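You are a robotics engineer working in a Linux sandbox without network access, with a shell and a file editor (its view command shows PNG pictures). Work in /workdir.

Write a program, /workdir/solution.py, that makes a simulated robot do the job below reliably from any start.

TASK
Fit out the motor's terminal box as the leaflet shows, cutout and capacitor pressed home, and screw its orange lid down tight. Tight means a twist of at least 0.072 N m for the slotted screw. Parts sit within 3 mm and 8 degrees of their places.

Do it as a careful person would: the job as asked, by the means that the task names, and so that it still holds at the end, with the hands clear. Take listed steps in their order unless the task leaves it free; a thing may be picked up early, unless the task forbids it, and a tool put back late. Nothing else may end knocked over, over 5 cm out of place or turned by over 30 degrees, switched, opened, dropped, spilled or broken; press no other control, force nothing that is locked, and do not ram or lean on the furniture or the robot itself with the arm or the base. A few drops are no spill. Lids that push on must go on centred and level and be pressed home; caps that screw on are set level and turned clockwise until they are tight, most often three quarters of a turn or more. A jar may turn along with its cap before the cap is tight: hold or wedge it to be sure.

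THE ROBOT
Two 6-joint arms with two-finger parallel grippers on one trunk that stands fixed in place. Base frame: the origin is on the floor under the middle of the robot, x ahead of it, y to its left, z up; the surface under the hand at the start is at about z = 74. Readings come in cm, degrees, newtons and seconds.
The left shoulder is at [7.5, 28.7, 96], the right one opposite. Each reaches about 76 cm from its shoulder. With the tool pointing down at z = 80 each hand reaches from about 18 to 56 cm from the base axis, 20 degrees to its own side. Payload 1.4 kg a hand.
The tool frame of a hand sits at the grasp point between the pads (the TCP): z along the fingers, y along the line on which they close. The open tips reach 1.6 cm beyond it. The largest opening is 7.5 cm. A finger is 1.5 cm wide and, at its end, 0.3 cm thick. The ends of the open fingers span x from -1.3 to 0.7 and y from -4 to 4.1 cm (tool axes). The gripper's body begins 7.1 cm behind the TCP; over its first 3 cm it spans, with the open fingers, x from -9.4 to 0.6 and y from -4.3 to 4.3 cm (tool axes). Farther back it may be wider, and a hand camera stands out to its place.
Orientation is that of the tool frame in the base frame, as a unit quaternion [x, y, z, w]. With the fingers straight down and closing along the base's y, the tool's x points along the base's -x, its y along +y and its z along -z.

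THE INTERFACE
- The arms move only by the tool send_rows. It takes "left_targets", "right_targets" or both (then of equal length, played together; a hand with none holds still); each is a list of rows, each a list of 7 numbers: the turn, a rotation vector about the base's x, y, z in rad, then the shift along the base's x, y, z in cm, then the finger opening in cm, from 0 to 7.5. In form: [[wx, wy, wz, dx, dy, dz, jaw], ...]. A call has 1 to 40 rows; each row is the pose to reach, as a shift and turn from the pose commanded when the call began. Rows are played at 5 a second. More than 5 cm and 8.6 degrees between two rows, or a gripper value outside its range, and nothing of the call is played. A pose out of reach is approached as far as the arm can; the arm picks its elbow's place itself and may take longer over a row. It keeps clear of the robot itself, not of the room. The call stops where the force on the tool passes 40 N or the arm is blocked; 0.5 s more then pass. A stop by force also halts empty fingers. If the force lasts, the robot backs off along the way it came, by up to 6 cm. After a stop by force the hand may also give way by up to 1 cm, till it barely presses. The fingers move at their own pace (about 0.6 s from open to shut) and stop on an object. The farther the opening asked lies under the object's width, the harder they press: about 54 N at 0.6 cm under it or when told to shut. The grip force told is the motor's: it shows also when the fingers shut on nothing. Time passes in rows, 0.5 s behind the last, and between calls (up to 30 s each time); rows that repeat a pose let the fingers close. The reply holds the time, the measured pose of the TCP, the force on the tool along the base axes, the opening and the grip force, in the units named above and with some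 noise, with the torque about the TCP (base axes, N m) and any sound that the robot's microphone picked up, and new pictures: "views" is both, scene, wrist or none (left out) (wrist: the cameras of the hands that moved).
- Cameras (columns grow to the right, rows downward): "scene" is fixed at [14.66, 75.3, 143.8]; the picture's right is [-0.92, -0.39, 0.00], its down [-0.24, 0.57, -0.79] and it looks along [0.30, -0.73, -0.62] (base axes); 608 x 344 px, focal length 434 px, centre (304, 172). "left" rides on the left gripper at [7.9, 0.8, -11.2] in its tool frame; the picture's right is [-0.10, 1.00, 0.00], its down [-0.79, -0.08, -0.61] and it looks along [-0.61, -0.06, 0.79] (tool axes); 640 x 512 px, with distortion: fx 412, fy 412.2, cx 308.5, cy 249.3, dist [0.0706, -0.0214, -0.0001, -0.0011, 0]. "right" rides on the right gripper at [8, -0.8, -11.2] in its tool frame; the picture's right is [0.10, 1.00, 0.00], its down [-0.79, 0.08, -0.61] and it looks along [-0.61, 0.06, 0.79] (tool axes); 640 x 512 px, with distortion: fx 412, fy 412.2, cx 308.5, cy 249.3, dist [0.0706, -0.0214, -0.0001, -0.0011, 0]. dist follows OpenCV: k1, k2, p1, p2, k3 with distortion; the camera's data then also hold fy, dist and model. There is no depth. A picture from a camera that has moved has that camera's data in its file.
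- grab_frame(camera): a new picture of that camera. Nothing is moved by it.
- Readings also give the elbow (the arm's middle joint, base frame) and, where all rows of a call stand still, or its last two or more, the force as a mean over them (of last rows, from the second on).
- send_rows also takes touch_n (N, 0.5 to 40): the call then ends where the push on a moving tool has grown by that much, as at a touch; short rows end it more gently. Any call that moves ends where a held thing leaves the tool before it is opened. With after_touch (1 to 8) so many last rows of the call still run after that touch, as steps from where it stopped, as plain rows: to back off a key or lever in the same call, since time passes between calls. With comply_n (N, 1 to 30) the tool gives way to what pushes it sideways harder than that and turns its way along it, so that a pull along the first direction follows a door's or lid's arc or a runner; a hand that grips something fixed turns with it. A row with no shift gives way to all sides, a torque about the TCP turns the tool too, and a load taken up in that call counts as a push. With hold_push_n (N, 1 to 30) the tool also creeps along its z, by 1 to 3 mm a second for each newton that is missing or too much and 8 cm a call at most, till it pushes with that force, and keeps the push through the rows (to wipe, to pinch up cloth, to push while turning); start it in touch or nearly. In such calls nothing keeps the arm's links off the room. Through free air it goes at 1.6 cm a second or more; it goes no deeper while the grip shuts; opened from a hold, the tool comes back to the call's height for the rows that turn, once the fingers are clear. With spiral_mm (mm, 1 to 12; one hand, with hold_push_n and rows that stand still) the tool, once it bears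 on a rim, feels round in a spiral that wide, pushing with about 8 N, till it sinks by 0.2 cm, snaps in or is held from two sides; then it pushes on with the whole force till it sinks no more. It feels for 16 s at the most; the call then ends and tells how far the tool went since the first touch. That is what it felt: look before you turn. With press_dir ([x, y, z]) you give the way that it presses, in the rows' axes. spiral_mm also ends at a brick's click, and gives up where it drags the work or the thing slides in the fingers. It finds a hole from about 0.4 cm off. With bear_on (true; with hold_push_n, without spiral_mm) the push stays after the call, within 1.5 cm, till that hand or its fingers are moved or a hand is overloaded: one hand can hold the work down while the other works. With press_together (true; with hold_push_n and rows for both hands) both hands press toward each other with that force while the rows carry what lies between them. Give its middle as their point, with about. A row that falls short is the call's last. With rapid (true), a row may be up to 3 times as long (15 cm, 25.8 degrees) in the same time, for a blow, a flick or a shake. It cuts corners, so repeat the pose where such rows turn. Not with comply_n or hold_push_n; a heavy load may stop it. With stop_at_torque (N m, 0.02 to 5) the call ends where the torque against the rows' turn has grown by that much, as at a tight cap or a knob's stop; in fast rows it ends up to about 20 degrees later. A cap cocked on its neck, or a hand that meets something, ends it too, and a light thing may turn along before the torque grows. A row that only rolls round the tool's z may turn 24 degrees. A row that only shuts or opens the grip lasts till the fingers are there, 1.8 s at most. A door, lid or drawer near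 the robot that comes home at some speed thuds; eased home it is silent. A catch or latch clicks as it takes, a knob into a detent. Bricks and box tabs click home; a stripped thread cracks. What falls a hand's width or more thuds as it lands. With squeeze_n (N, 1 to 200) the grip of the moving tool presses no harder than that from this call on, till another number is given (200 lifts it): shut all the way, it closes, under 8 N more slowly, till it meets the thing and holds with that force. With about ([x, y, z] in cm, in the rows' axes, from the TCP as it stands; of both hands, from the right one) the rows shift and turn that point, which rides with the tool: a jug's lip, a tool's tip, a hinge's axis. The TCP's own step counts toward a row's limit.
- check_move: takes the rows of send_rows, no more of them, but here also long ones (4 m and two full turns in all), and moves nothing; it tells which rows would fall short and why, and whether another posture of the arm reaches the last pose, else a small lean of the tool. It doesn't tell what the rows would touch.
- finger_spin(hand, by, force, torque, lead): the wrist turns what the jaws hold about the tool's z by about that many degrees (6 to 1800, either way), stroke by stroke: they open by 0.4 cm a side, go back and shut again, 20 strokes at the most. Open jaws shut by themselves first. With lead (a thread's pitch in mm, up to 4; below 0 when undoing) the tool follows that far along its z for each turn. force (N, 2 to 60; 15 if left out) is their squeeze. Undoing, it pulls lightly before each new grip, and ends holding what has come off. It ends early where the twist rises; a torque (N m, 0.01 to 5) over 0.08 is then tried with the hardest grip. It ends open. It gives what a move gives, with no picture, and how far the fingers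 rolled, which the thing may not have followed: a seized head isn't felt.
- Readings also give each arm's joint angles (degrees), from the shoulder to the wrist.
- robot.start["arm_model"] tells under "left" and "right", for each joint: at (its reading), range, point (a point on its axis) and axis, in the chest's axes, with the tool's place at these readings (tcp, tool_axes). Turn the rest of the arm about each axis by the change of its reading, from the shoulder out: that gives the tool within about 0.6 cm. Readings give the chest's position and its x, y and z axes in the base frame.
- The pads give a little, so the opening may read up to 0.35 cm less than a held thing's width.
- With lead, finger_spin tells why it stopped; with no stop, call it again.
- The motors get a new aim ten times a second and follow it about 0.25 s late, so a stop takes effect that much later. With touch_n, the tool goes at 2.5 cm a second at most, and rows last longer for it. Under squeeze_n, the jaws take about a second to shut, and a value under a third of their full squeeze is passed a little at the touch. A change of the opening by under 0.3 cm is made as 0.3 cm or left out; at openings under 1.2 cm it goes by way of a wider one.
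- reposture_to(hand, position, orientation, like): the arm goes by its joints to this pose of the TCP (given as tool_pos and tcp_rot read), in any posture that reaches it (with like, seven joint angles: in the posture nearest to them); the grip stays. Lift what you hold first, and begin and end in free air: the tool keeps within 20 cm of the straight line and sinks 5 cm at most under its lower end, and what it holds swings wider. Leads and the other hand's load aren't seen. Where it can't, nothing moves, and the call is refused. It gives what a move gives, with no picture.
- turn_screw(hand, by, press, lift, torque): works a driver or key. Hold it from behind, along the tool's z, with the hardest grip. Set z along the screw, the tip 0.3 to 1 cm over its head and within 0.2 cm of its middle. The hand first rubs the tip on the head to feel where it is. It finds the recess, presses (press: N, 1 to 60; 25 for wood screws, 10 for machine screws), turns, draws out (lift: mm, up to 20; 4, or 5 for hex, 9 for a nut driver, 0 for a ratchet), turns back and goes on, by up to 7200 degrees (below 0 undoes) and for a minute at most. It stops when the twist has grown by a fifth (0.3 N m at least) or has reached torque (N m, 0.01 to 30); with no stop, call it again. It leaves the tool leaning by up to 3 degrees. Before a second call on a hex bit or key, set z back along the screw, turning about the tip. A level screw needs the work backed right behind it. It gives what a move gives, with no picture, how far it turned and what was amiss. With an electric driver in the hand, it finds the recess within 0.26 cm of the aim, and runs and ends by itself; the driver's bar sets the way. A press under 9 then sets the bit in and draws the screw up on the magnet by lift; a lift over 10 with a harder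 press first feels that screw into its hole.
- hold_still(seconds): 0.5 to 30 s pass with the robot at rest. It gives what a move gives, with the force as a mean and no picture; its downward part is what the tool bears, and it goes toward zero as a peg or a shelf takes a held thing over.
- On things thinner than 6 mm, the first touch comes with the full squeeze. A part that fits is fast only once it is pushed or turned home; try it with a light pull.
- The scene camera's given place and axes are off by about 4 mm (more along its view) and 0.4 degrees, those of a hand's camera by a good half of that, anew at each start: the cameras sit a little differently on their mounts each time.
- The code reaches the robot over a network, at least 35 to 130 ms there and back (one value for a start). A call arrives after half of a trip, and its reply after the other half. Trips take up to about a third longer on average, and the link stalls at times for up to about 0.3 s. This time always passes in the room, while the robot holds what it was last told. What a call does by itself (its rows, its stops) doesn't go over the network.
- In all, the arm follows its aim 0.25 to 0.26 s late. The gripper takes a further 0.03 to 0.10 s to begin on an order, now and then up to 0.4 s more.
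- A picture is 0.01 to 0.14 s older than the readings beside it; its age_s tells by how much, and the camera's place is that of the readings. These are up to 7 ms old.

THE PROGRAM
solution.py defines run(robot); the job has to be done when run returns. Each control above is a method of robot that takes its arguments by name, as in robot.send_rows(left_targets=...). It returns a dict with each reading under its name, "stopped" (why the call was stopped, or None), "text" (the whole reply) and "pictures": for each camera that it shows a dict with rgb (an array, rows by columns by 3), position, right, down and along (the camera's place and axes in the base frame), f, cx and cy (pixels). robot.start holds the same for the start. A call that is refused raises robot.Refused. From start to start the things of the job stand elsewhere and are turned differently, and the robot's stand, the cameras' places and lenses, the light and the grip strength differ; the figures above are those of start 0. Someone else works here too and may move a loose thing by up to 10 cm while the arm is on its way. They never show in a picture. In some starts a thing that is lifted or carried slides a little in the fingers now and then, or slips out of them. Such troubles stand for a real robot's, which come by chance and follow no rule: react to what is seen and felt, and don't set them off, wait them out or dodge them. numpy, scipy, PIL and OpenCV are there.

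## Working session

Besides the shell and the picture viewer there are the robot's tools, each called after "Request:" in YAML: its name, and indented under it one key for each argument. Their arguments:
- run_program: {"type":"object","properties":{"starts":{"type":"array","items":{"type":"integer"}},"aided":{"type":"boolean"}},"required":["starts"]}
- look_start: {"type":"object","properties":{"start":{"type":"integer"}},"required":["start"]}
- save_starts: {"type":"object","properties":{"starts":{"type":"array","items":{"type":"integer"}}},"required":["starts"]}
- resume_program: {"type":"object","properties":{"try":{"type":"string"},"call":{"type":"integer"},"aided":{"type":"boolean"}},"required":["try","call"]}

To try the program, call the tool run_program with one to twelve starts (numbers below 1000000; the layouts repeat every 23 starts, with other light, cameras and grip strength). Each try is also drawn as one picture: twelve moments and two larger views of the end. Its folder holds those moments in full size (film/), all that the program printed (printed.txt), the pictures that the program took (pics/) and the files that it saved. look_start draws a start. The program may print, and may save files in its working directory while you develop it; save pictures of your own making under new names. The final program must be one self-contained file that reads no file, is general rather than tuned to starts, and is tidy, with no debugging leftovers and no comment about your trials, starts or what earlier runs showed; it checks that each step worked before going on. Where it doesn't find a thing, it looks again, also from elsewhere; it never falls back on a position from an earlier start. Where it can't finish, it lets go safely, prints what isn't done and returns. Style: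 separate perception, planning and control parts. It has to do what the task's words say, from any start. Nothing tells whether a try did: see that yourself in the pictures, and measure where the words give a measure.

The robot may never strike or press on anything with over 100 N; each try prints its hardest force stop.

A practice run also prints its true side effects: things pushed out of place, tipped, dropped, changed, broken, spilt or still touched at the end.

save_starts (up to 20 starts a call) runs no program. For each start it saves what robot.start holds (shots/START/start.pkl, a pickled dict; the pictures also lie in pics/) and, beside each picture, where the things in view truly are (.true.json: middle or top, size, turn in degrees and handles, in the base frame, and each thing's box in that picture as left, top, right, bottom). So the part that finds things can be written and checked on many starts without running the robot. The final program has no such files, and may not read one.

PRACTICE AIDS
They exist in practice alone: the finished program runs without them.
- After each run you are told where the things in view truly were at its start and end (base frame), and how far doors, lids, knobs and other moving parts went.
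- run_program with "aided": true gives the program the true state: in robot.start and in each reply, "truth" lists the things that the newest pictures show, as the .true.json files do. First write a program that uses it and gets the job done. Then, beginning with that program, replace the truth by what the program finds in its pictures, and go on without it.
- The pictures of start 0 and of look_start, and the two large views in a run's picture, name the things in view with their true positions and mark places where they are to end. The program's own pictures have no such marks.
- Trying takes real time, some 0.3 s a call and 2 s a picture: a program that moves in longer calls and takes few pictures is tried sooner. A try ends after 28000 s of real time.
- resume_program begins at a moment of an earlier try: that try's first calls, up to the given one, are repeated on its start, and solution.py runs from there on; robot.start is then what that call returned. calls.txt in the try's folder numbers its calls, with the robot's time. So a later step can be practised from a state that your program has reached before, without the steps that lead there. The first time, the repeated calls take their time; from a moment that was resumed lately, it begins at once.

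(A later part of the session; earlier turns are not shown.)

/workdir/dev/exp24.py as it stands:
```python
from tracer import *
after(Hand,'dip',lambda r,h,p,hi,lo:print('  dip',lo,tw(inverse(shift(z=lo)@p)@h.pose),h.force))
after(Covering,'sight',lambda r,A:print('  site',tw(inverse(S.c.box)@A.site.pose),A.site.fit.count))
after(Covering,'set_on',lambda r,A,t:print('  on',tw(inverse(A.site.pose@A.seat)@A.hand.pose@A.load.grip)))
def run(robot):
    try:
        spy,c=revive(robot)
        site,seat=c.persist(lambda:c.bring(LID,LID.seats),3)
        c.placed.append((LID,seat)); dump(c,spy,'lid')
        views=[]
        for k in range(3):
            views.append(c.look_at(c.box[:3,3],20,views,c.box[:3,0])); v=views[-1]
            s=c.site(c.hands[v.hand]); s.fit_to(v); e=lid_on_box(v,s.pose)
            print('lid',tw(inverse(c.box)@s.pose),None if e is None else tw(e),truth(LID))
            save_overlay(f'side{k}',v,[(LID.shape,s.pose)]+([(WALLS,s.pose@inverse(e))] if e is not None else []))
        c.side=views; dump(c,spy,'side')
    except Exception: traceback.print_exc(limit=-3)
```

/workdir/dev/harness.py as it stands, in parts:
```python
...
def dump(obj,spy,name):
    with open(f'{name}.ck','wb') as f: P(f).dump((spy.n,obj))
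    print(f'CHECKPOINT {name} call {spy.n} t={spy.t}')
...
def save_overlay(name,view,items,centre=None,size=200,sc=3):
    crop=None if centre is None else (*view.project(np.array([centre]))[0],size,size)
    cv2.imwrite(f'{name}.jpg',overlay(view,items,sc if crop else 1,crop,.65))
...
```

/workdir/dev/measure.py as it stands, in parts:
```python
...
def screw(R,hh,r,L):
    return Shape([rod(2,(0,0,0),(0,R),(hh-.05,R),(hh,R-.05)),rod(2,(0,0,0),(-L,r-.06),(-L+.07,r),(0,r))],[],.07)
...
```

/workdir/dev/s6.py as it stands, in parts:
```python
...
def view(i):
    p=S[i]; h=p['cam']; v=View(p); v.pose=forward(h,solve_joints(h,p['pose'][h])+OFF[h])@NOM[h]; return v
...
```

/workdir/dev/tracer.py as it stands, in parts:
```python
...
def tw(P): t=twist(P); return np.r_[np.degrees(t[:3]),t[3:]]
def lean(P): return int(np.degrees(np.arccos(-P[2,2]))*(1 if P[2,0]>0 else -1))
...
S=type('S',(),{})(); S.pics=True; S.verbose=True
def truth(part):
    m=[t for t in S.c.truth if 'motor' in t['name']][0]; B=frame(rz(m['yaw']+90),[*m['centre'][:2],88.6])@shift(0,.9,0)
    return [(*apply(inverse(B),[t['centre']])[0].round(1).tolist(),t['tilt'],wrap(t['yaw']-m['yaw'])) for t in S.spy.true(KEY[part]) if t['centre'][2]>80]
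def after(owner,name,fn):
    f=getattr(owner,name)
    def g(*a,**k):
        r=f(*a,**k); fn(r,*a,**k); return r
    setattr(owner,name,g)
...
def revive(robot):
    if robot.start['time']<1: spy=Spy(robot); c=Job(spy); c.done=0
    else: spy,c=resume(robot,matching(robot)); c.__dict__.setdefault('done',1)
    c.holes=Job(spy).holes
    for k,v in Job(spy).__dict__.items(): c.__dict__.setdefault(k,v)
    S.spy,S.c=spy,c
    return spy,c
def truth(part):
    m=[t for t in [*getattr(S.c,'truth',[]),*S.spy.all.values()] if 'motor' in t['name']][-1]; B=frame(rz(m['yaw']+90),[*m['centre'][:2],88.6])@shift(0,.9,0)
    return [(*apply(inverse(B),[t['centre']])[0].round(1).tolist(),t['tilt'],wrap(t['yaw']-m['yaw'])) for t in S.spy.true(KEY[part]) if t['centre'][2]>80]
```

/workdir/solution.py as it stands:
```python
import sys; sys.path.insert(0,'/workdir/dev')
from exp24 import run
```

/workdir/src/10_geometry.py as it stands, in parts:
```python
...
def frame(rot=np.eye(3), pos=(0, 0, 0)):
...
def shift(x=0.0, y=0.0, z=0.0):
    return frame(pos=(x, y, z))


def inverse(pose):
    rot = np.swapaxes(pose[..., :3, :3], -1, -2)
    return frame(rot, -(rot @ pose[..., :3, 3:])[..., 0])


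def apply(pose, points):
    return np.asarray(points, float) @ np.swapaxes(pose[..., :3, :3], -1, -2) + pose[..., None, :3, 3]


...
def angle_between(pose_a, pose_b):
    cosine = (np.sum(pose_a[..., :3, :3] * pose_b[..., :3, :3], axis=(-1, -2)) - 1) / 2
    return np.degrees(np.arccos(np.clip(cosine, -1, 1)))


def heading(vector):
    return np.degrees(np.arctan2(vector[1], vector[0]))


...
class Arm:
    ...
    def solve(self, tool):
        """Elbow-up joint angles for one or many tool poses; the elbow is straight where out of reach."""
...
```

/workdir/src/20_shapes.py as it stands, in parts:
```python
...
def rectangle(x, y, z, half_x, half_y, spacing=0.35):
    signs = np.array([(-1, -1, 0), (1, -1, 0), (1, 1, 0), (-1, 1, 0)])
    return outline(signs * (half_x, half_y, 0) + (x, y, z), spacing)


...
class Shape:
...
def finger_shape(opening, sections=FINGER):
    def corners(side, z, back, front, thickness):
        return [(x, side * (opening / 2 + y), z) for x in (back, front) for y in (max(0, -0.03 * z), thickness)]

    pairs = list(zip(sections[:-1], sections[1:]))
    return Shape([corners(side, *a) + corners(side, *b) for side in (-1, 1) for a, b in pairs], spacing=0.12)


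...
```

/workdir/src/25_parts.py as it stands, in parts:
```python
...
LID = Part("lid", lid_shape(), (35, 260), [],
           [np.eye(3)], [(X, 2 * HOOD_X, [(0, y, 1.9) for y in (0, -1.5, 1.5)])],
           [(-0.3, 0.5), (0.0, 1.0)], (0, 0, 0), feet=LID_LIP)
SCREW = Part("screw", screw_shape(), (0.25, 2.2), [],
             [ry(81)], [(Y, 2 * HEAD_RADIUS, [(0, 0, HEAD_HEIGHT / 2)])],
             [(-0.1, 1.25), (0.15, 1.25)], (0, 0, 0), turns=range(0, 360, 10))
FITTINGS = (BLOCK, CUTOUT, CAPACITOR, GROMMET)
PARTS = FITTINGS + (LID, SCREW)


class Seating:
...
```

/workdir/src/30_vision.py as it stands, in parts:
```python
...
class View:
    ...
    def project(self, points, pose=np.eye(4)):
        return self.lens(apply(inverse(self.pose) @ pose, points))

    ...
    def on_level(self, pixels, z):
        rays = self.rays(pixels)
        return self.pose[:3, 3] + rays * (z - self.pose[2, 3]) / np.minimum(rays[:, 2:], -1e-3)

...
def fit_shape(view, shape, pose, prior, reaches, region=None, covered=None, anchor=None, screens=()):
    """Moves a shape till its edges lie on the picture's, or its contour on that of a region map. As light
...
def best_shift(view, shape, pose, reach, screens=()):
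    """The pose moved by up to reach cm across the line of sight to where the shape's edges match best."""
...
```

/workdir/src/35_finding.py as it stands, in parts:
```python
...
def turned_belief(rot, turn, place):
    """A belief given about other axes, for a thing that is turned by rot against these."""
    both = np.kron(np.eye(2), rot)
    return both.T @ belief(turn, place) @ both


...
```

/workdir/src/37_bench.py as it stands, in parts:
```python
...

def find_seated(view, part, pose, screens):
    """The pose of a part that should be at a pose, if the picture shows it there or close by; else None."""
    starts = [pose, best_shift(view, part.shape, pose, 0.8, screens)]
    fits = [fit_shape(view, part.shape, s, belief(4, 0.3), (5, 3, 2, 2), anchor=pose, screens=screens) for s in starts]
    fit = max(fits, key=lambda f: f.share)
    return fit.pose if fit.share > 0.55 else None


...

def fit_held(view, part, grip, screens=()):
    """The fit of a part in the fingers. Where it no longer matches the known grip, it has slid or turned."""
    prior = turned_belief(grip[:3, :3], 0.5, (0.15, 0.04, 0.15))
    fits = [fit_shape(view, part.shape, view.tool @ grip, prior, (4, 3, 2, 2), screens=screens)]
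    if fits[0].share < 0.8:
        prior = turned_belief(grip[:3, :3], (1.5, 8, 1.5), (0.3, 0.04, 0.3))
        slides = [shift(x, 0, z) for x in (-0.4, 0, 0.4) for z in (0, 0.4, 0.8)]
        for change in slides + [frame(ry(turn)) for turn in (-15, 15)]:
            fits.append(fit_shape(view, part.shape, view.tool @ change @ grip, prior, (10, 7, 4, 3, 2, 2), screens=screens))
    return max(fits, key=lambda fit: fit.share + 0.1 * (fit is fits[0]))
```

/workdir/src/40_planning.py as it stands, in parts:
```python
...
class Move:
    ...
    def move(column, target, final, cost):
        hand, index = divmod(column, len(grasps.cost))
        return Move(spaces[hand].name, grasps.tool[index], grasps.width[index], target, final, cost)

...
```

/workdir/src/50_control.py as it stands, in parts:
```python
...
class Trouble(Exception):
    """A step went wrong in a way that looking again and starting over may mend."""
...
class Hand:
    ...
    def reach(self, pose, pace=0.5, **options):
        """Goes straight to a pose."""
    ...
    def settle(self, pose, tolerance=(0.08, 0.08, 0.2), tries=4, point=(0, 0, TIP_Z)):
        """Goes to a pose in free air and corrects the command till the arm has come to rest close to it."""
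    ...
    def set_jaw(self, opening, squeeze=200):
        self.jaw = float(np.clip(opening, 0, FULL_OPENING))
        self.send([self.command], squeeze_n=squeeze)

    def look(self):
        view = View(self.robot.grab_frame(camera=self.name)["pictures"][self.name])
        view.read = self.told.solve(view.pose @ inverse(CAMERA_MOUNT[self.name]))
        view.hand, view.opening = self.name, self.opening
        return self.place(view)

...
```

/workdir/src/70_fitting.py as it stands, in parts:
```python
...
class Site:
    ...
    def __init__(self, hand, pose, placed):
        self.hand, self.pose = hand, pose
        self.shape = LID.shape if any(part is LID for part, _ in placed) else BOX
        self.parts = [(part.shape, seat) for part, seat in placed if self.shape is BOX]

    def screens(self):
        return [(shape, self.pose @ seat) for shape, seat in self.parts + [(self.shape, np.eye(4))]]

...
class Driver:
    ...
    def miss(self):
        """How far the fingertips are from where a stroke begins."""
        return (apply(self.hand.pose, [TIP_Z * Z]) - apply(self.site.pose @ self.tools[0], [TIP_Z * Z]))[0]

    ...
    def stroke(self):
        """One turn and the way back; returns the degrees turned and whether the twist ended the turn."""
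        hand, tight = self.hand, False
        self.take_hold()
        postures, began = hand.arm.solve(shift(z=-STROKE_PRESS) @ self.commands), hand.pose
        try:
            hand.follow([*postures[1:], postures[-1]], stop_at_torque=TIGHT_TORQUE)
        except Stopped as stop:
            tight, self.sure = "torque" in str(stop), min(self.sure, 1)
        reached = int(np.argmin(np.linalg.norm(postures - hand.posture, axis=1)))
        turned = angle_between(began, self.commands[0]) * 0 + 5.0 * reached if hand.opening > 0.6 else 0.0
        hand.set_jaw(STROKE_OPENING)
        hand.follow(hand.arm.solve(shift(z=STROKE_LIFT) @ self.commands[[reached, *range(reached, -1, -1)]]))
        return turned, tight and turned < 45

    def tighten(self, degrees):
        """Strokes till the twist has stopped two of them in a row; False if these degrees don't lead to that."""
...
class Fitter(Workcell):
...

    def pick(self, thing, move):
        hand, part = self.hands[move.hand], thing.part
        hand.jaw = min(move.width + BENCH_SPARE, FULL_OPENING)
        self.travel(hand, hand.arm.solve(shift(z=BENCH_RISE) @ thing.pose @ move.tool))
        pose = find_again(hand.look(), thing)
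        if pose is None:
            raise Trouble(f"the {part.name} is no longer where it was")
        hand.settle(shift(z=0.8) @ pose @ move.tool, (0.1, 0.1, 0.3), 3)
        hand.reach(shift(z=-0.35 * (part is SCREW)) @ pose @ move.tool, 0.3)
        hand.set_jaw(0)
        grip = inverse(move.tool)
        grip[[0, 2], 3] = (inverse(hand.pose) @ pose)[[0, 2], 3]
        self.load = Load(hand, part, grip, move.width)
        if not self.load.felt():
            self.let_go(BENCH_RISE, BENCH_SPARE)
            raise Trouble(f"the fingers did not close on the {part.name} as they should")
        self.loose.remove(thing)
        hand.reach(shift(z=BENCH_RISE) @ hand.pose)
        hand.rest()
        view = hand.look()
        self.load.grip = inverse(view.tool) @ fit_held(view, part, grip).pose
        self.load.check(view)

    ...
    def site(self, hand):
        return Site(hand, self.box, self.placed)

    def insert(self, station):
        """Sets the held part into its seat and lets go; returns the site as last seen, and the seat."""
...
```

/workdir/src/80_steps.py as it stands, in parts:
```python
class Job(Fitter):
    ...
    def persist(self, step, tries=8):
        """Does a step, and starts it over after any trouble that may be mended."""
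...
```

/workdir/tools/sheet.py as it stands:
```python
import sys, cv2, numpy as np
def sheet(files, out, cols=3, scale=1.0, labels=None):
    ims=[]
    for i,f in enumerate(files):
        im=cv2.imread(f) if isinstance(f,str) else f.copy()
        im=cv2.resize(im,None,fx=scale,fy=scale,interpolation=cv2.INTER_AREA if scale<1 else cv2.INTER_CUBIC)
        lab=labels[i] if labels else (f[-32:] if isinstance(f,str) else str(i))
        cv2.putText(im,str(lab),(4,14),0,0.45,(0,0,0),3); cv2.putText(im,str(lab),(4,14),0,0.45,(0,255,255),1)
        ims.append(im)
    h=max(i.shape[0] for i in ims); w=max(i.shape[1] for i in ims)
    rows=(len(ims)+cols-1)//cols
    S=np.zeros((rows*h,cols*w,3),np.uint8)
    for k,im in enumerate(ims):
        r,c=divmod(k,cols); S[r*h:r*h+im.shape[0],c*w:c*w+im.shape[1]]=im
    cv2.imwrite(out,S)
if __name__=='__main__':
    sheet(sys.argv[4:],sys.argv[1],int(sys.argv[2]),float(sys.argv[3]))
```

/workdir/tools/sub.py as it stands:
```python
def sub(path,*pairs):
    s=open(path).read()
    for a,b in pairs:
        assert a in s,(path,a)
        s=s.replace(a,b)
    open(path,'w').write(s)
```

Request:
resume_program:
  try: "053_start9"
  call: 63
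  aided: true

```text
start 9: the program ran to its end; ended at 217 s after 41 calls; force stops 0; side effects: none; picture: runs/057_start9/film.png
truly, at the start (base frame, cm): terminal block middle [29.8, -8.3, 74.7], turned 159.0 degrees; cable grommet middle [34.7, -10.7, 74.9], turned -33.0 degrees; hooded box lid middle [55.9, -32.5, 75.7], turned -32.0 degrees; thermal cutout middle [40.1, 3.3, 74.9], turned 180.0 degrees; run capacitor middle [34.5, 20.0, 75.5], turned 48.0 degrees; slotted screw middle [35.6, -4.7, 74.3], turned 110.0 degrees; slotted screw middle [40.5, 8.2, 74.4], turned -101.0 degrees; slotted screw middle [63.8, -13.8, 74.4], turned 144.0 degrees; slotted screw middle [35.3, -28.5, 74.3], turned 126.0 degrees; flat screwdriver middle [60.0, 18.2, 85.3], turned -86.0 degrees; open pump motor middle [50.5, -5.9, 81.3], turned -90.0 degrees; blue wound pole middle [40.1, -50.0, 76.8], turned 0.0 degrees; blue wound pole middle [47.1, -50.0, 76.8], turned 0.0 degrees; cross screwdriver middle [57.7, -50.5, 84.8], turned -107.0 degrees; yellow wound pole middle [40.1, -57.0, 76.8], turned 0.0 degrees; yellow wound pole middle [47.1, -57.0, 76.8], turned 0.0 degrees
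truly, at the end (base frame, cm): terminal block middle [29.8, -8.3, 74.7], turned 159.0 degrees; hooded box lid middle [50.5, -5.0, 89.9], turned 90.0 degrees; thermal cutout middle [40.1, 3.3, 74.9], turned 180.0 degrees; slotted screw middle [35.3, -28.5, 74.3], turned 126.0 degrees; open pump motor middle [50.5, -5.9, 81.3], turned -90.0 degrees; flat screwdriver middle [60.0, 18.2, 85.3], turned -86.0 degrees; blue wound pole middle [40.1, -50.0, 76.8], turned 0.0 degrees; yellow wound pole middle [40.1, -57.0, 76.8], turned 0.0 degrees; red wound pole middle [40.1, -64.0, 76.8], turned 0.0 degrees; blue wound pole middle [47.1, -50.0, 76.8], turned 0.0 degrees; yellow wound pole middle [47.1, -57.0, 76.8], turned 0.0 degrees; leaflet middle [78.7, -11.8, 87.3], turned -95.0 degrees; cross screwdriver middle [57.7, -50.5, 84.8], turned -107.0 degrees; red wound pole middle [47.1, -64.0, 76.8], turned 0.0 degrees
 again [ 0.13  0.28  0.03 -0.3 ]
picked lid right w5.72 lean -25/-25 cost 7.0 [ 0.5  -0.    2.22] [ 0.81 -0.03  2.37] 5.65
  dip 0 [-0.64  0.55  0.47  0.25  0.06  0.32] [ 1.5 -0.2 -0.5]
  81 aim 0 off [-5.52 -0.28  2.54] site 0.98 part 0.87 [0.81 2.37] (-5.4, -0.3, 3.9, 1, -180.0)
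  site [ 0.26  0.31 -0.05 -0.09  0.18  0.04] 116
  dip 0 [-0.48  0.71  0.57  0.41 -0.    0.34] [ 1.   0.5 -0.9]
  84 aim 0 off [-3.93 -0.51  2.46] site 0.98 part 0.86 [0.81 2.37] (-3.9, -0.5, 3.8, 1, 179.0)
  site [ 0.4   0.43  0.13 -0.11  0.28  0.03] 121
  dip 0.8 [-0.58  0.51  0.6   0.37  0.03  0.32] [2.1 0.6 0.9]
  dip 0.8 [-0.75  0.99  0.56  0.5   0.1   0.51] [ 0.1 -1.2 -0.6]
  dip 0.8 [-0.57  0.59  0.86  0.57  0.12  0.47] [ 1.5 -0.1 -0.9]
  dip 0.8 [-0.59  0.7   0.61  0.42  0.06  0.37] [ 2.6  0.9 -0.9]
  dip 0.8 [-0.8   0.61  0.45  0.47  0.04  0.58] [ 2.3  0.8 -0.4]
  dip -0.3 [-0.39  0.39  0.53  0.3   0.1   0.18] [1.  1.1 0.4]
  on [-0.31  0.26  0.04  0.01 -0.06 -0.01]
CHECKPOINT lid call 95 t=192.0
lid [ 0.44  0.14 -0.11 -0.04  0.03  0.05] [ 0.    0.   -0.1   0.03 -0.03  0.02] [(0.0, 0.0, 1.3, 0, -180.0)]
lid [ 0.39  0.14 -0.44  0.12 -0.16  0.12] [-0.02  0.02 -0.06  0.03 -0.   -0.  ] [(0.0, 0.0, 1.3, 0, -180.0)]
lid [-0.13  0.22  0.25 -0.   -0.19 -0.05] [ 0.    0.03 -0.    0.01 -0.03  0.03] [(0.0, 0.0, 1.3, 0, -180.0)]
CHECKPOINT side call 104 t=217.2
```

```bash
cd /workdir; ls runs/057_start9; python tools/sheet.py tmp/a.png 3 0.8 runs/057_start9/side*.jpg; cat > dev/exp25.py <<'E'
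from tracer import *
after(Job,'seated',lambda r,c,p,s,seat:print('seated',p.name,tw(r),truth(p)))
def run(robot):
    try:
        spy,c=revive(robot); c.side=None
        for k in range(2):
            c.persist(c.start_screw,2); dump(c,spy,f'screw{k}')
    except Exception: traceback.print_exc(limit=-3)
E
sed -i 's/exp24/exp25/' solution.py
```

```text
70_pre.jpg
76_held.jpg
81_lid.jpg
84_lid.jpg
calls.txt
film
film.png
lid.ck
pics
printed.txt
side.ck
side0.jpg
side1.jpg
side2.jpg
solution.py
```

View /workdir/tmp/a.png

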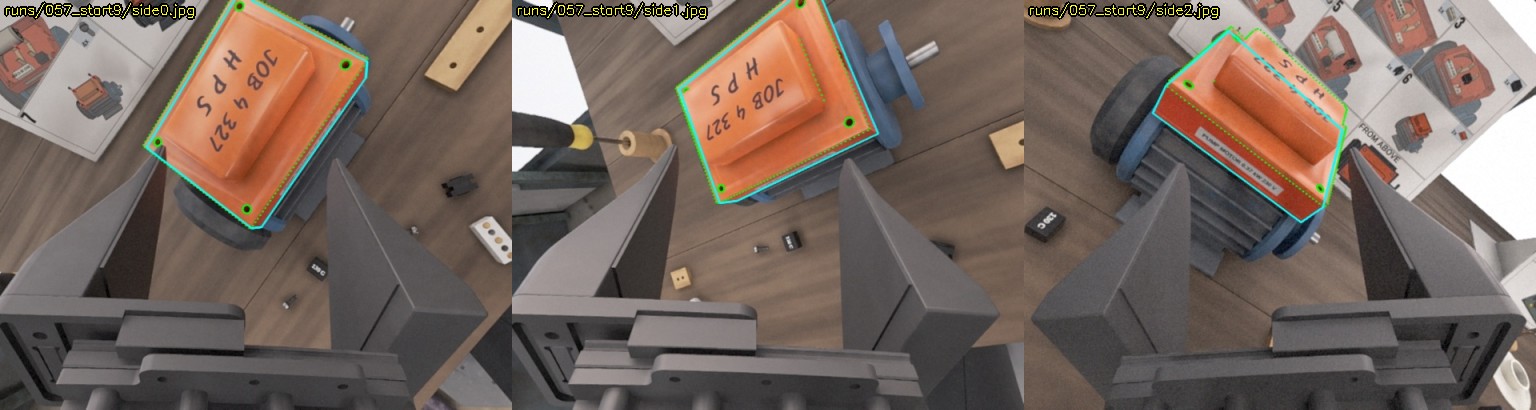

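Request:
resume_program:
  try: "057_start9"
  call: 104
  aided: true

```text
start 9: the program ran to its end; ended at 451 s after 154 calls; force stops 0; side effects: none; picture: runs/058_start9/film.png
truly, at the start (base frame, cm): terminal block middle [29.8, -8.3, 74.7], turned 159.0 degrees; cable grommet middle [34.7, -10.7, 74.9], turned -33.0 degrees; hooded box lid middle [55.9, -32.5, 75.7], turned -32.0 degrees; thermal cutout middle [40.1, 3.3, 74.9], turned 180.0 degrees; run capacitor middle [34.5, 20.0, 75.5], turned 48.0 degrees; slotted screw middle [35.6, -4.7, 74.3], turned 110.0 degrees; slotted screw middle [40.5, 8.2, 74.4], turned -101.0 degrees; slotted screw middle [63.8, -13.8, 74.4], turned 144.0 degrees; slotted screw middle [35.3, -28.5, 74.3], turned 126.0 degrees; flat screwdriver middle [60.0, 18.2, 85.3], turned -86.0 degrees; open pump motor middle [50.5, -5.9, 81.3], turned -90.0 degrees; blue wound pole middle [40.1, -50.0, 76.8], turned 0.0 degrees; blue wound pole middle [47.1, -50.0, 76.8], turned 0.0 degrees; cross screwdriver middle [57.7, -50.5, 84.8], turned -107.0 degrees; yellow wound pole middle [40.1, -57.0, 76.8], turned 0.0 degrees; yellow wound pole middle [47.1, -57.0, 76.8], turned 0.0 degrees
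truly, at the end (base frame, cm): terminal block middle [29.8, -8.3, 74.7], turned 159.0 degrees; cable grommet middle [34.7, -10.7, 74.9], turned -33.0 degrees; hooded box lid middle [50.5, -5.0, 89.9], turned 91.0 degrees; thermal cutout middle [40.1, 3.3, 74.9], turned 180.0 degrees; run capacitor middle [34.5, 20.0, 75.5], turned 48.0 degrees; slotted screw middle [46.2, 0.5, 89.0], turned -154.0 degrees; slotted screw middle [63.8, -13.8, 74.4], turned 144.0 degrees; slotted screw middle [54.9, -10.4, 89.0], turned -73.0 degrees; open pump motor middle [50.5, -5.9, 81.3], turned -90.0 degrees; leaflet middle [78.7, -11.8, 87.3], turned -95.0 degrees; flat screwdriver middle [60.0, 18.2, 85.3], turned -86.0 degrees; cross screwdriver middle [57.7, -50.5, 84.8], turned -107.0 degrees
27] (4.4, -5.5, 1.2, 14, 15.0)
  164 aim [-0.01 -0.01  0.08] off [ 0.01 -0.13  1.58] site 0.98 part 0.80 [0.43 1.27] (4.5, -5.8, 1.3, 16, 15.0)
  166 aim [-0.01  0.01  0.08] off [-0.08 -0.07  1.59] site 0.99 part 0.89 [0.13 1.72] (4.4, -5.8, 1.3, 15, 16.0)
  168 aim [-0.01  0.01  0.09] off [-0.01  0.11  1.57] site 1.00 part 0.90 [0.43 1.26] (4.5, -5.7, 1.3, 15, 16.0)
  170 aim [ 0.01 -0.    0.09] off [-0.01 -0.09  1.6 ] site 0.99 part 1.00 [0.52 1.1 ] (4.5, -5.8, 1.3, 16, 15.0)
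  172 aim [-0.01  0.01  0.09] off [-0.06 -0.09  1.6 ] site 0.99 part 0.95 [0.33 1.37] (4.4, -5.8, 1.3, 16, 15.0)
  174 aim [-0.    0.01  0.1 ] off [-0.08  0.29  1.52] site 1.00 part 0.85 [0.43 1.27] (4.4, -5.5, 1.2, 16, 16.0)
  176 aim [-0.    0.01  0.1 ] off [-0.07 -0.01  1.59] site 1.00 part 0.79 [0.44 1.26] (4.4, -5.7, 1.3, 16, 16.0)
  178 aim [ 0.03 -0.01  0.1 ] off [ 0.01 -0.11  1.62] site 0.99 part 0.85 [0.43 1.26] (4.5, -5.8, 1.3, 17, 16.0)
  180 aim [0.03 0.   0.1 ] off [-0.02 -0.06  1.62] site 1.00 part 0.85 [0.43 1.26] (4.5, -5.8, 1.3, 17, 16.0)
  182 aim [0.04 0.   0.11] off [-0.11 -0.47  1.33] site 1.00 part 0.87 [0.2  1.53] (4.4, -5.8, 1.3, 17, 16.0)
  193 aim [0.04 0.   0.11] off [-0.06 -0.18  1.18] site 0.76 part 0.86 [0.23 1.5 ] (4.5, -5.8, 1.3, 1, 16.0)
  195 aim [-0.   -0.    0.03] off [-0.06 -0.28  1.57] site 0.81 part 0.95 [0.23 1.5 ] (4.5, -5.8, 1.7, 2, 16.0)
  197 aim [-0.   -0.    0.03] off [0.09 0.06 1.24] site 0.79 part 0.87 [0.22 1.52] (4.6, -5.5, 1.3, 2, 16.0)
  208 aim [-0.   -0.    0.03] off [0.06 0.11 1.2 ] site 0.77 part 0.87 [0.23 1.51] (4.6, -5.5, 1.3, 2, 16.0)
  210 aim [-0.01 -0.    0.04] off [0.11 0.08 1.22] site 0.79 part 0.86 [0.22 1.52] (4.6, -5.5, 1.3, 1, 16.0)
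  221 aim [-0.01 -0.    0.04] off [0.1 0.1 1.2] site 0.78 part 0.86 [0.22 1.52] (4.6, -5.5, 1.3, 2, 17.0)
  223 aim [-0.   -0.01  0.05] off [0.1  0.08 1.2 ] site 0.81 part 0.88 [0.22 1.53] (4.6, -5.5, 1.3, 1, 16.0)
  234 aim [-0.   -0.01  0.05] off [0.1  0.09 1.19] site 0.77 part 0.88 [0.22 1.52] (4.6, -5.5, 1.3, 2, 17.0)
  236 aim [-0.01 -0.01  0.06] off [0.11 0.09 1.24] site 0.77 part 0.80 [0.22 1.52] (4.6, -5.5, 1.3, 1, 16.0)
  247 aim [-0.01 -0.01  0.06] off [0.11 0.1  1.21] site 0.79 part 0.86 [0.22 1.51] (4.6, -5.5, 1.3, 2, 17.0)
  249 aim [-0.01 -0.01  0.06] off [-0.05  0.09  0.85] site 0.76 part 0.94 [0.22 1.55] (4.5, -5.5, 1.0, 2, 16.0)
seated screw [ 1.24  0.33 -0.02 -0.04 -0.18 -0.1 ] [(-4.3, 5.5, 0.4, 0, -64.0), (4.4, -5.4, 0.4, 18, 17.0)]
CHECKPOINT screw1 call 258 t=450.8
```

```bash
cd /workdir; head -32 runs/058_start9/printed.txt | cut -c1-170; ls runs/058_start9 | tr '\n' ' '; cd runs/058_start9; python ../../tools/sheet.py ../../tmp/a.png 5 0.8 $(ls *_held.jpg *_pre.jpg) $(ls *_slotted.jpg | sed -n '1p;3p;5p;7p;9p;12p;20p;23p;26p;28p;32p')
```

```text
 again [-0.13  0.22  0.09 -0.41]
picked screw left w0.92 lean -36/45 cost 9.2 [ 0.03 -0.    1.37] [-0.16 -0.01  1.92] 0.78
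  118 aim 0 off [-0.15  0.24  3.  ] site 0.99 part 1.00 [-0.14  1.88] (-4.5, 5.7, 3.6, 4, -60.0)
  120 aim 0 off [-0.07  0.03  2.41] site 1.00 part 0.80 [-0.14  1.89] (-4.4, 5.4, 3.1, 4, -61.0)
  122 aim 0 off [-0.18 -0.14  2.03] site 1.00 part 0.95 [-0.15  1.88] (-4.6, 5.3, 2.7, 3, -61.0)
  124 aim 0 off [-0.02 -0.1   0.65] site 1.00 part 1.00 [-0.16  1.91] (-4.4, 5.3, 1.3, 4, -61.0)
seated screw [-0.34 -1.27  0.07 -0.03  0.04 -0.15] [(-4.3, 5.5, 0.4, 0, -64.0)]
CHECKPOINT screw0 call 129 t=258.0
 again [ 0.5   0.26  0.08 -0.69]
picked screw right w0.92 lean -36/45 cost 9.2 [ 0.03 -0.    1.37] [0.22 0.   1.56] 0.76
  146 aim 0 off [-0.08 -0.22  3.2 ] site 0.86 part 0.85 [0.21 1.55] (4.3, -5.9, 3.4, 2, 13.0)
  148 aim 0 off [0.04 0.26 2.88] site 0.83 part 1.00 [0.42 1.27] (4.5, -5.8, 2.7, 2, 13.0)
  150 aim 0 off [ 0.07 -0.02  1.68] site 0.97 part 0.79 [0.43 1.26] (4.5, -5.8, 1.5, 16, 14.0)
  152 aim 0 off [0.11 0.05 1.51] site 0.99 part 0.89 [0.43 1.26] (4.6, -5.7, 1.3, 15, 14.0)
  154 aim [-0.01 -0.02  0.05] off [0.02 0.06 1.53] site 1.00 part 0.95 [0.43 1.27] (4.5, -5.7, 1.3, 14, 15.0)
  156 aim [-0.01 -0.03  0.07] off [-0.01 -0.04  1.56] site 0.99 part 0.89 [0.13 1.72] (4.5, -5.8, 1.3, 15, 15.0)
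  158 aim [-0.01 -0.02  0.09] off [-0.04  0.21  1.48] site 1.00 part 0.85 [0.43 1.28] (4.4, -5.5, 1.2, 15, 15.0)
  160 aim [-0.02 -0.02  0.07] off [-0.07 -0.08  1.58] site 0.99 part 0.95 [0.24 1.52] (4.4, -5.8, 1.3, 15, 15.0)
  162 aim [-0.   -0.01  0.08] off [-0.04  0.23  1.52] site 1.00 part 0.90 [0.43 1.27] (4.4, -5.5, 1.2, 14, 15.0)
  164 aim [-0.01 -0.01  0.08] off [ 0.01 -0.13  1.58] site 0.98 part 0.80 [0.43 1.27] (4.5, -5.8, 1.3, 16, 15.0)
  166 aim [-0.01  0.01  0.08] off [-0.08 -0.07  1.59] site 0.99 part 0.89 [0.13 1.72] (4.4, -5.8, 1.3, 15, 16.0)
  168 aim [-0.01  0.01  0.09] off [-0.01  0.11  1.57] site 1.00 part 0.90 [0.43 1.26] (4.5, -5.7, 1.3, 15, 16.0)
  170 aim [ 0.01 -0.    0.09] off [-0.01 -0.09  1.6 ] site 0.99 part 1.00 [0.52 1.1 ] (4.5, -5.8, 1.3, 16, 15.0)
  172 aim [-0.01  0.01  0.09] off [-0.06 -0.09  1.6 ] site 0.99 part 0.95 [0.33 1.37] (4.4, -5.8, 1.3, 16, 15.0)
  174 aim [-0.    0.01  0.1 ] off [-0.08  0.29  1.52] site 1.00 part 0.85 [0.43 1.27] (4.4, -5.5, 1.2, 16, 16.0)
  176 aim [-0.    0.01  0.1 ] off [-0.07 -0.01  1.59] site 1.00 part 0.79 [0.44 1.26] (4.4, -5.7, 1.3, 16, 16.0)
  178 aim [ 0.03 -0.01  0.1 ] off [ 0.01 -0.11  1.62] site 0.99 part 0.85 [0.43 1.26] (4.5, -5.8, 1.3, 17, 16.0)
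  180 aim [0.03 0.   0.1 ] off [-0.02 -0.06  1.62] site 1.00 part 0.85 [0.43 1.26] (4.5, -5.8, 1.3, 17, 16.0)
  182 aim [0.04 0.   0.11] off [-0.11 -0.47  1.33] site 1.00 part 0.87 [0.2  1.53] (4.4, -5.8, 1.3, 17, 16.0)
  193 aim [0.04 0.   0.11] off [-0.06 -0.18  1.18] site 0.76 part 0.86 [0.23 1.5 ] (4.5, -5.8, 1.3, 1, 16.0)
  195 aim [-0.   -0.    0.03] off [-0.06 -0.28  1.57] site 0.81 part 0.95 [0.23 1.5 ] (4.5, -5.8, 1.7, 2, 16.0)
  197 aim [-0.   -0.    0.03] off [0.09 0.06 1.24] site 0.79 part 0.87 [0.22 1.52] (4.6, -5.5, 1.3, 2, 16.0)
109_pre.jpg 116_held.jpg 118_slotted.jpg 120_slotted.jpg 122_slotted.jpg 124_slotted.jpg 137_pre.jpg 143_held.jpg 146_slotted.jpg 148_slotted.jpg 150_slotted.jpg 152_slotted.jpg 154_slotted.jpg 156_slotted.jpg 158_slotted.jpg 160_slotted.jpg 162_slotted.jpg 164_slotted.jpg 166_slotted.jpg 168_slotted.jpg 170_slotted.jpg 172_slotted.jpg 174_slotted.jpg 176_slotted.jpg 178_slotted.jpg 180_slotted.jpg 182_slotted.jpg 193_slotted.jpg 195_slotted.jpg 197_slotted.jpg 208_slotted.jpg 210_slotted.jpg 221_slotted.jpg 223_slotted.jpg 234_slotted.jpg 236_slotted.jpg 247_slotted.jpg 249_slotted.jpg calls.txt film film.png pics printed.txt screw0.ck screw1.ck solution.py 
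```

View /workdir/tmp/a.png

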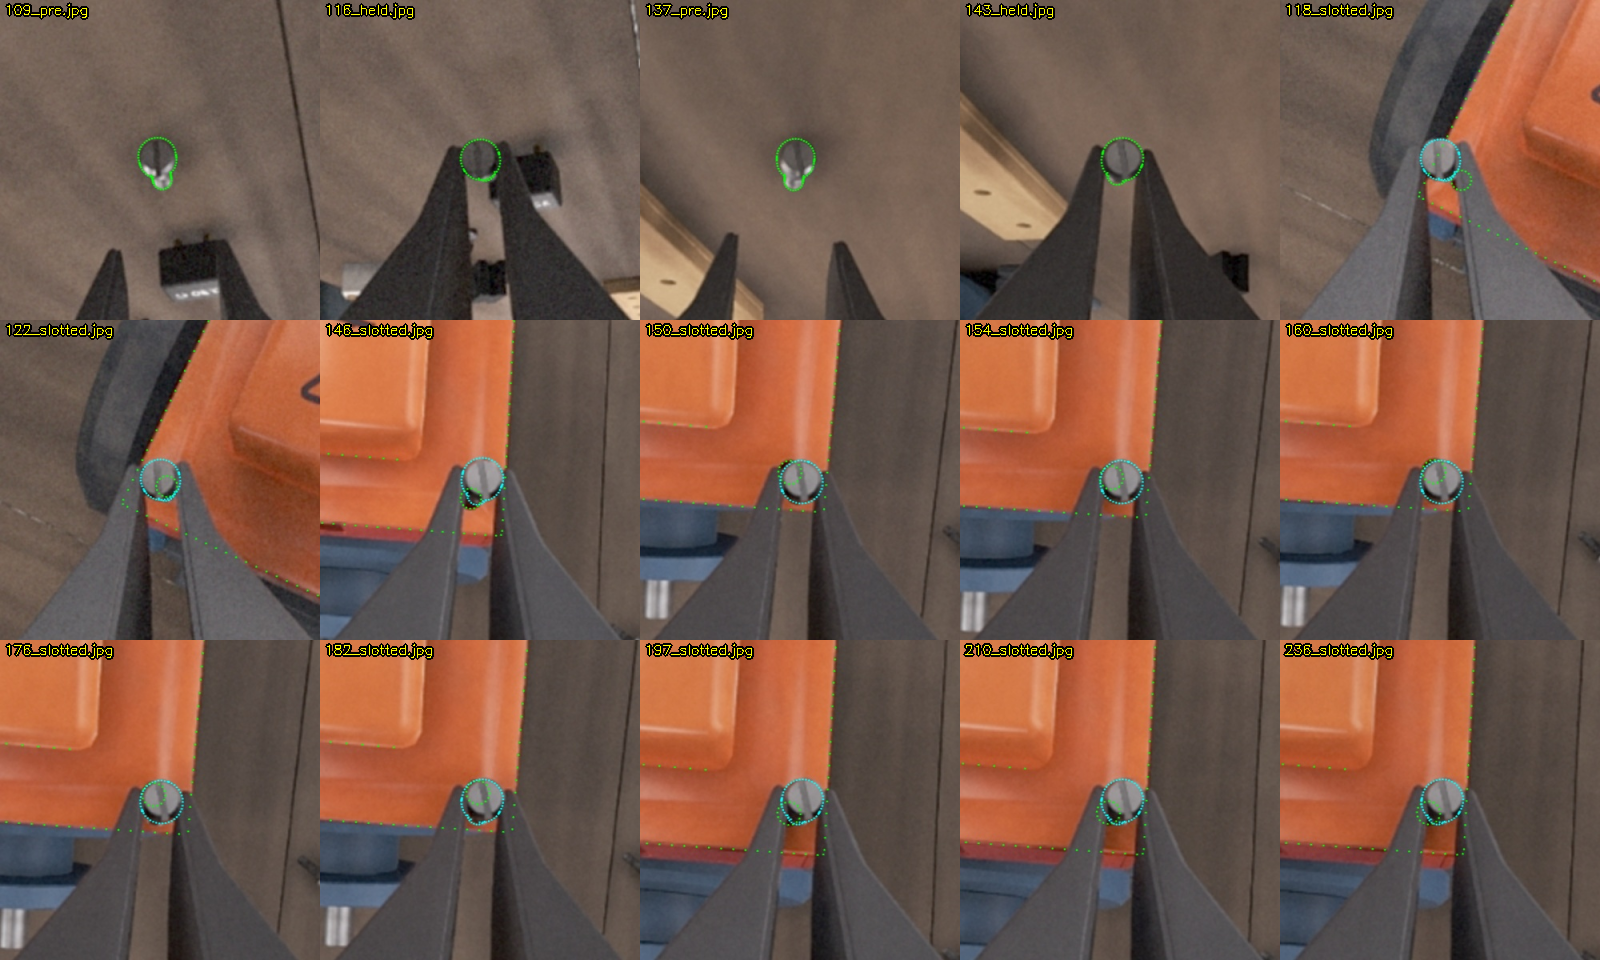

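```bash
cd /workdir; python - <<'E'
import sys; sys.path.insert(0,'tools')
from sub import sub
sub('src/25_parts.py',('''PARTS = FITTINGS + (LID, SCREW)
''','''PARTS = FITTINGS + (LID, SCREW)
CLOSED_BOX = Shape(LID.shape.solids + WALLS.solids, [LID.shape.edges, rectangle(0, 0, 0.0, 5.215, 6.415, 0.3)], 0.3)
'''))
sub('src/37_bench.py',
('''def find_seated(''','''def find_at_fingertips(view, thing):
    """The pose of a thing on the bench in a picture taken with the fingertips resting on that; or None."""
    level = apply(view.tool, finger_shape(view.opening).points)[:, 2].min()
    start = thing.pose.copy()
    start[2, 3] = thing.part.rests[thing.rest][2, 3] + level - TABLE_Z
    moved = view.project(best_shift(view, thing.part.shape, start, 0.8)[None, :3, 3])
    start[:3, 3] = view.on_level(moved, start[2, 3])[0]
    fit = fit_shape(view, thing.part.shape, start, turned_belief(start[:3, :3], (0.3, 0.3, 4), (0.5, 0.5, 0.005)), (4, 3, 2, 2))
    return fit.pose if fit.share > 0.5 else None


def find_seated('''))
s=open('src/37_bench.py').read()
s=s[:s.index('def fit_held')]+'''def fit_held(view, part, grip, screens=()):
    """The fit of a part in the fingers. Where it no longer matches the known grip, it has slid or turned.
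    Its size in the picture tells how far away it is, unless it is as small as a screw."""
    along_sight = ry(heading((grip - inverse(view.tool) @ view.pose)[[2, 0], 3]))
    depth, pivot = (0.01, 2.0) if part is SCREW else (0.15, 0.5)
    prior = turned_belief(along_sight.T @ grip[:3, :3], (0.5, pivot, 0.5), (0.15, 0.04, depth))
    fits = [fit_shape(view, part.shape, view.tool @ grip, prior, (4, 3, 2, 2), screens=screens)]
    if fits[0].share < 0.8:
        prior = turned_belief(along_sight.T @ grip[:3, :3], (1.5, 8, 1.5), (0.3, 0.04, 2 * depth))
        slides = [(x, 0, z) for x in (-0.4, 0, 0.4) for z in ((0, 0.4, 0.8) if part is LID else (0,))]
        starts = [frame(pos=along_sight @ slide) @ grip for slide in slides]
        for start in starts + [frame(ry(turn) @ grip[:3, :3], grip[:3, 3]) for turn in (-15, 15)]:
            fits.append(fit_shape(view, part.shape, view.tool @ start, prior, (10, 7, 4, 3, 2, 2), screens=screens))
    return max(fits, key=lambda fit: fit.share + 0.1 * (fit is fits[0]))
'''
open('src/37_bench.py','w').write(s)
sub('src/70_fitting.py',
('''        self.shape = LID.shape if any(part is LID for part, _ in placed) else BOX
        self.parts = [(part.shape, seat) for part, seat in placed if self.shape is BOX]
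''','''        self.shape = CLOSED_BOX if any(part is LID for part, _ in placed) else BOX
        self.parts = [(part.shape, seat) for part, seat in placed if self.shape is BOX or part is SCREW]
'''),
('''        hand.settle(shift(z=0.8) @ pose @ move.tool, (0.1, 0.1, 0.3), 3)
        hand.reach(shift(z=-0.35 * (part is SCREW)) @ pose @ move.tool, 0.3)
        hand.set_jaw(0)
        grip = inverse(move.tool)
        grip[[0, 2], 3] = (inverse(hand.pose) @ pose)[[0, 2], 3]
''','''        thing.pose = pose
        if part is SCREW:
            self.touch_down(hand, thing, move.tool)
        else:
            hand.settle(shift(z=0.8) @ pose @ move.tool, (0.1, 0.1, 0.3), 3)
            hand.reach(pose @ move.tool, 0.3)
        grip = inverse(move.tool)
        grip[[0, 2], 3] = (inverse(hand.pose) @ thing.pose)[[0, 2], 3]
        hand.set_jaw(0)
'''),
('''    def pick(self, thing, move):''','''    def touch_down(self, hand, thing, grasp):
        """Sets the open fingertips on the bench, which tells how far away that is, and then around a thing."""
        command = thing.pose @ grasp
        for count in range(6):
            hand.dip(command, 1.5, -0.6)
            pose = find_at_fingertips(hand.look(), thing)
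            if pose is None:
                break
            thing.pose, miss = pose, (pose @ grasp - hand.pose)[:2, 3]
            if np.linalg.norm(miss) < 0.1 + 0.03 * count:
                return
            command = frame((pose @ grasp)[:3, :3], (*(command[:2, 3] + miss / (1 + 0.3 * count)), (pose @ grasp)[2, 3]))
        raise Trouble(f"the fingers do not get around the {thing.part.name}")

    def pick(self, thing, move):'''),
("angle_between(began, self.commands[0]) * 0 + 5.0 * reached","5.0 * reached"),
("postures, began = hand.arm.solve(shift(z=-STROKE_PRESS) @ self.commands), hand.pose","postures = hand.arm.solve(shift(z=-STROKE_PRESS) @ self.commands)"))
E
cat > dev/exp26.py <<'E'
from tracer import *
after(Site,'sight',lambda r,s,*a:S.pics and save_overlay(f'{S.spy.n}_site',r,s.screens()))
after(Driver,'take_hold',lambda r,d:print(f' {S.spy.n} hold',d.miss(),d.hand.opening,f'{d.site.fit.share:.2f}',truth(SCREW),end=''))
after(Driver,'stroke',lambda r,d:print(' ->',r))
after(lib,'plan_strokes',lambda r,*a:print(r and (r[0],len(r[1]),lean(r[1][0]))))
def run(robot):
    try:
        spy,c=revive(robot)
        for k in (2,):
            c.tighten(c.holes[k]); dump(c,spy,f'tight{k}')
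    except Exception: traceback.print_exc(limit=-3)
E
sed -i 's/exp25/exp26/' solution.py
```

```text
(no output)
```

Request:
resume_program:
  try: "058_start9"
  call: 258
  aided: true

```text
start 9: the program ran to its end; ended at 1085 s after 259 calls; force stops 0; side effects: none; picture: runs/059_start9/film.png
truly, at the start (base frame, cm): terminal block middle [29.8, -8.3, 74.7], turned 159.0 degrees; cable grommet middle [34.7, -10.7, 74.9], turned -33.0 degrees; hooded box lid middle [55.9, -32.5, 75.7], turned -32.0 degrees; thermal cutout middle [40.1, 3.3, 74.9], turned 180.0 degrees; run capacitor middle [34.5, 20.0, 75.5], turned 48.0 degrees; slotted screw middle [35.6, -4.7, 74.3], turned 110.0 degrees; slotted screw middle [40.5, 8.2, 74.4], turned -101.0 degrees; slotted screw middle [63.8, -13.8, 74.4], turned 144.0 degrees; slotted screw middle [35.3, -28.5, 74.3], turned 126.0 degrees; flat screwdriver middle [60.0, 18.2, 85.3], turned -86.0 degrees; open pump motor middle [50.5, -5.9, 81.3], turned -90.0 degrees; blue wound pole middle [40.1, -50.0, 76.8], turned 0.0 degrees; blue wound pole middle [47.1, -50.0, 76.8], turned 0.0 degrees; cross screwdriver middle [57.7, -50.5, 84.8], turned -107.0 degrees; yellow wound pole middle [40.1, -57.0, 76.8], turned 0.0 degrees; yellow wound pole middle [47.1, -57.0, 76.8], turned 0.0 degrees
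truly, at the end (base frame, cm): terminal block middle [29.8, -8.3, 74.7], turned 159.0 degrees; cable grommet middle [34.7, -10.7, 74.9], turned -33.0 degrees; hooded box lid middle [50.5, -5.0, 89.9], turned 90.0 degrees; thermal cutout middle [40.1, 3.3, 74.9], turned 180.0 degrees; slotted screw middle [54.8, -10.5, 88.5], turned -69.0 degrees; open pump motor middle [50.5, -5.9, 81.3], turned -90.0 degrees; leaflet middle [78.7, -11.8, 87.3], turned -95.0 degrees; flat screwdriver middle [60.0, 18.2, 85.3], turned -86.0 degrees; cross screwdriver middle [57.7, -50.5, 84.8], turned -107.0 degrees; blue wound pole middle [47.1, -50.0, 76.8], turned 0.0 degrees
.18] 0.76 0.82 [(4.3, -5.5, 0.4, 0, -18.0)] -> (45.0, False)
 390 hold [-0.07 -0.06  0.15] 0.76 0.82 [(4.3, -5.5, 0.4, 0, -18.0)] -> (45.0, False)
 395 hold [-0.07  0.08  0.15] 0.76 0.82 [(4.3, -5.5, 0.4, 0, -18.0)] -> (45.0, False)
 400 hold [-0.05 -0.08  0.14] 0.76 0.82 [(4.3, -5.5, 0.4, 0, -18.0)] -> (45.0, False)
 405 hold [-0.03  0.06  0.15] 0.76 0.82 [(4.3, -5.5, 0.4, 0, -18.0)] -> (45.0, False)
 410 hold [-0.06  0.02  0.17] 0.76 0.82 [(4.3, -5.5, 0.4, 0, -18.0)] -> (45.0, False)
 415 hold [-0.06 -0.05  0.15] 0.76 0.82 [(4.3, -5.5, 0.4, 0, -18.0)] -> (45.0, False)
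 420 hold [-0.05 -0.03  0.13] 0.76 0.82 [(4.3, -5.5, 0.4, 0, -18.0)] -> (45.0, False)
 425 hold [-0.06 -0.03  0.17] 0.76 0.82 [(4.3, -5.5, 0.4, 0, -18.0)] -> (45.0, False)
 430 hold [-0.05  0.06  0.17] 0.76 0.82 [(4.3, -5.5, 0.4, 0, -18.0)] -> (45.0, False)
 435 hold [-0.08  0.01  0.15] 0.76 0.82 [(4.3, -5.5, 0.4, 0, -18.0)] -> (45.0, False)
 440 hold [-0.03 -0.02  0.16] 0.76 0.82 [(4.3, -5.5, 0.4, 0, -18.0)] -> (45.0, False)
 445 hold [-0.05  0.01  0.15] 0.76 0.82 [(4.3, -5.5, 0.4, 0, -18.0)] -> (45.0, False)
 450 hold [-0.07 -0.02  0.13] 0.76 0.82 [(4.3, -5.5, 0.4, 0, -18.0)] -> (45.0, False)
 455 hold [-0.05 -0.06  0.15] 0.78 0.82 [(4.3, -5.5, 0.4, 0, -18.0)] -> (45.0, False)
 460 hold [-0.03  0.03  0.15] 0.78 0.82 [(4.3, -5.5, 0.4, 0, -18.0)] -> (45.0, False)
 465 hold [-0.03 -0.01  0.18] 0.76 0.82 [(4.3, -5.5, 0.4, 0, -18.0)] -> (45.0, False)
 470 hold [-0.06  0.    0.14] 0.76 0.82 [(4.3, -5.5, 0.4, 0, -18.0)] -> (45.0, False)
 475 hold [-0.06 -0.01  0.15] 0.78 0.82 [(4.3, -5.5, 0.4, 0, -18.0)] -> (45.0, False)
 480 hold [-0.04 -0.01  0.17] 0.78 0.82 [(4.3, -5.5, 0.4, 0, -18.0)] -> (45.0, False)
 485 hold [-0.03  0.04  0.15] 0.76 0.82 [(4.3, -5.5, 0.4, 0, -18.0)] -> (45.0, False)
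 490 hold [-0.07 -0.03  0.13] 0.76 0.82 [(4.3, -5.5, 0.4, 0, -18.0)] -> (45.0, False)
 495 hold [-0.05 -0.    0.16] 0.76 0.82 [(4.3, -5.5, 0.4, 0, -18.0)] -> (45.0, False)
 500 hold [-0.06  0.    0.14] 0.76 0.82 [(4.3, -5.5, 0.4, 0, -18.0)] -> (45.0, False)
 505 hold [-0.04 -0.01  0.17] 0.76 0.82 [(4.3, -5.5, 0.4, 0, -18.0)]  [506 t=1071.2] stopped in row 5 (right hand): the torque grew by the amount asked; the commanded pose is now the measured one
 -> (15.0, True)
 512 hold [-0.07 -0.08  0.18] 0.76 0.79 [(4.3, -5.5, -0.1, 0, 22.0)]  [513 t=1081.1] stopped in row 3 (right hand): the torque grew by the amount asked; the commanded pose is now the measured one
 -> (0.0, True)
CHECKPOINT tight2 call 517 t=1085.4
```

```bash
cd /workdir; head -8 runs/059_start9/printed.txt | cut -c1-170; grep -c hold runs/059_start9/printed.txt; sed -n '300,306p' runs/059_start9/calls.txt | cut -c1-100; cd runs/059_start9; python ../../tools/sheet.py ../../tmp/a.png 2 1 $(ls *_site.jpg | sed -n '2p;$p')
```

```text
('right', 10, -45)
 264 hold [-0.09  0.07  0.17] 0.76 0.84 [(4.3, -5.5, 0.4, 0, 31.0)] -> (45.0, False)
 270 hold [-0.08 -0.04  0.16] 0.76 0.82 [(4.3, -5.5, 0.4, 0, -18.0)] -> (45.0, False)
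 275 hold [-0.09 -0.04  0.17] 0.76 0.82 [(4.3, -5.5, 0.4, 0, -18.0)] -> (45.0, False)
 280 hold [-0.08  0.02  0.17] 0.76 0.82 [(4.3, -5.5, 0.4, 0, -18.0)] -> (45.0, False)
 285 hold [-0.09 -0.04  0.16] 0.76 0.82 [(4.3, -5.5, 0.4, 0, -18.0)] -> (45.0, False)
 290 hold [-0.05 -0.    0.18] 0.76 0.82 [(4.3, -5.5, 0.4, 0, -18.0)] -> (45.0, False)
 295 hold [-0.1   0.01  0.15] 0.78 0.82 [(4.3, -5.5, 0.4, 0, -18.0)] -> (45.0, False)
50
300 551.6 s send_rows
301 555.6 s send_rows
302 556.7 s send_rows
303 559.8 s send_rows
304 563.4 s send_rows
305 564.5 s send_rows
306 568.1 s send_rows
```

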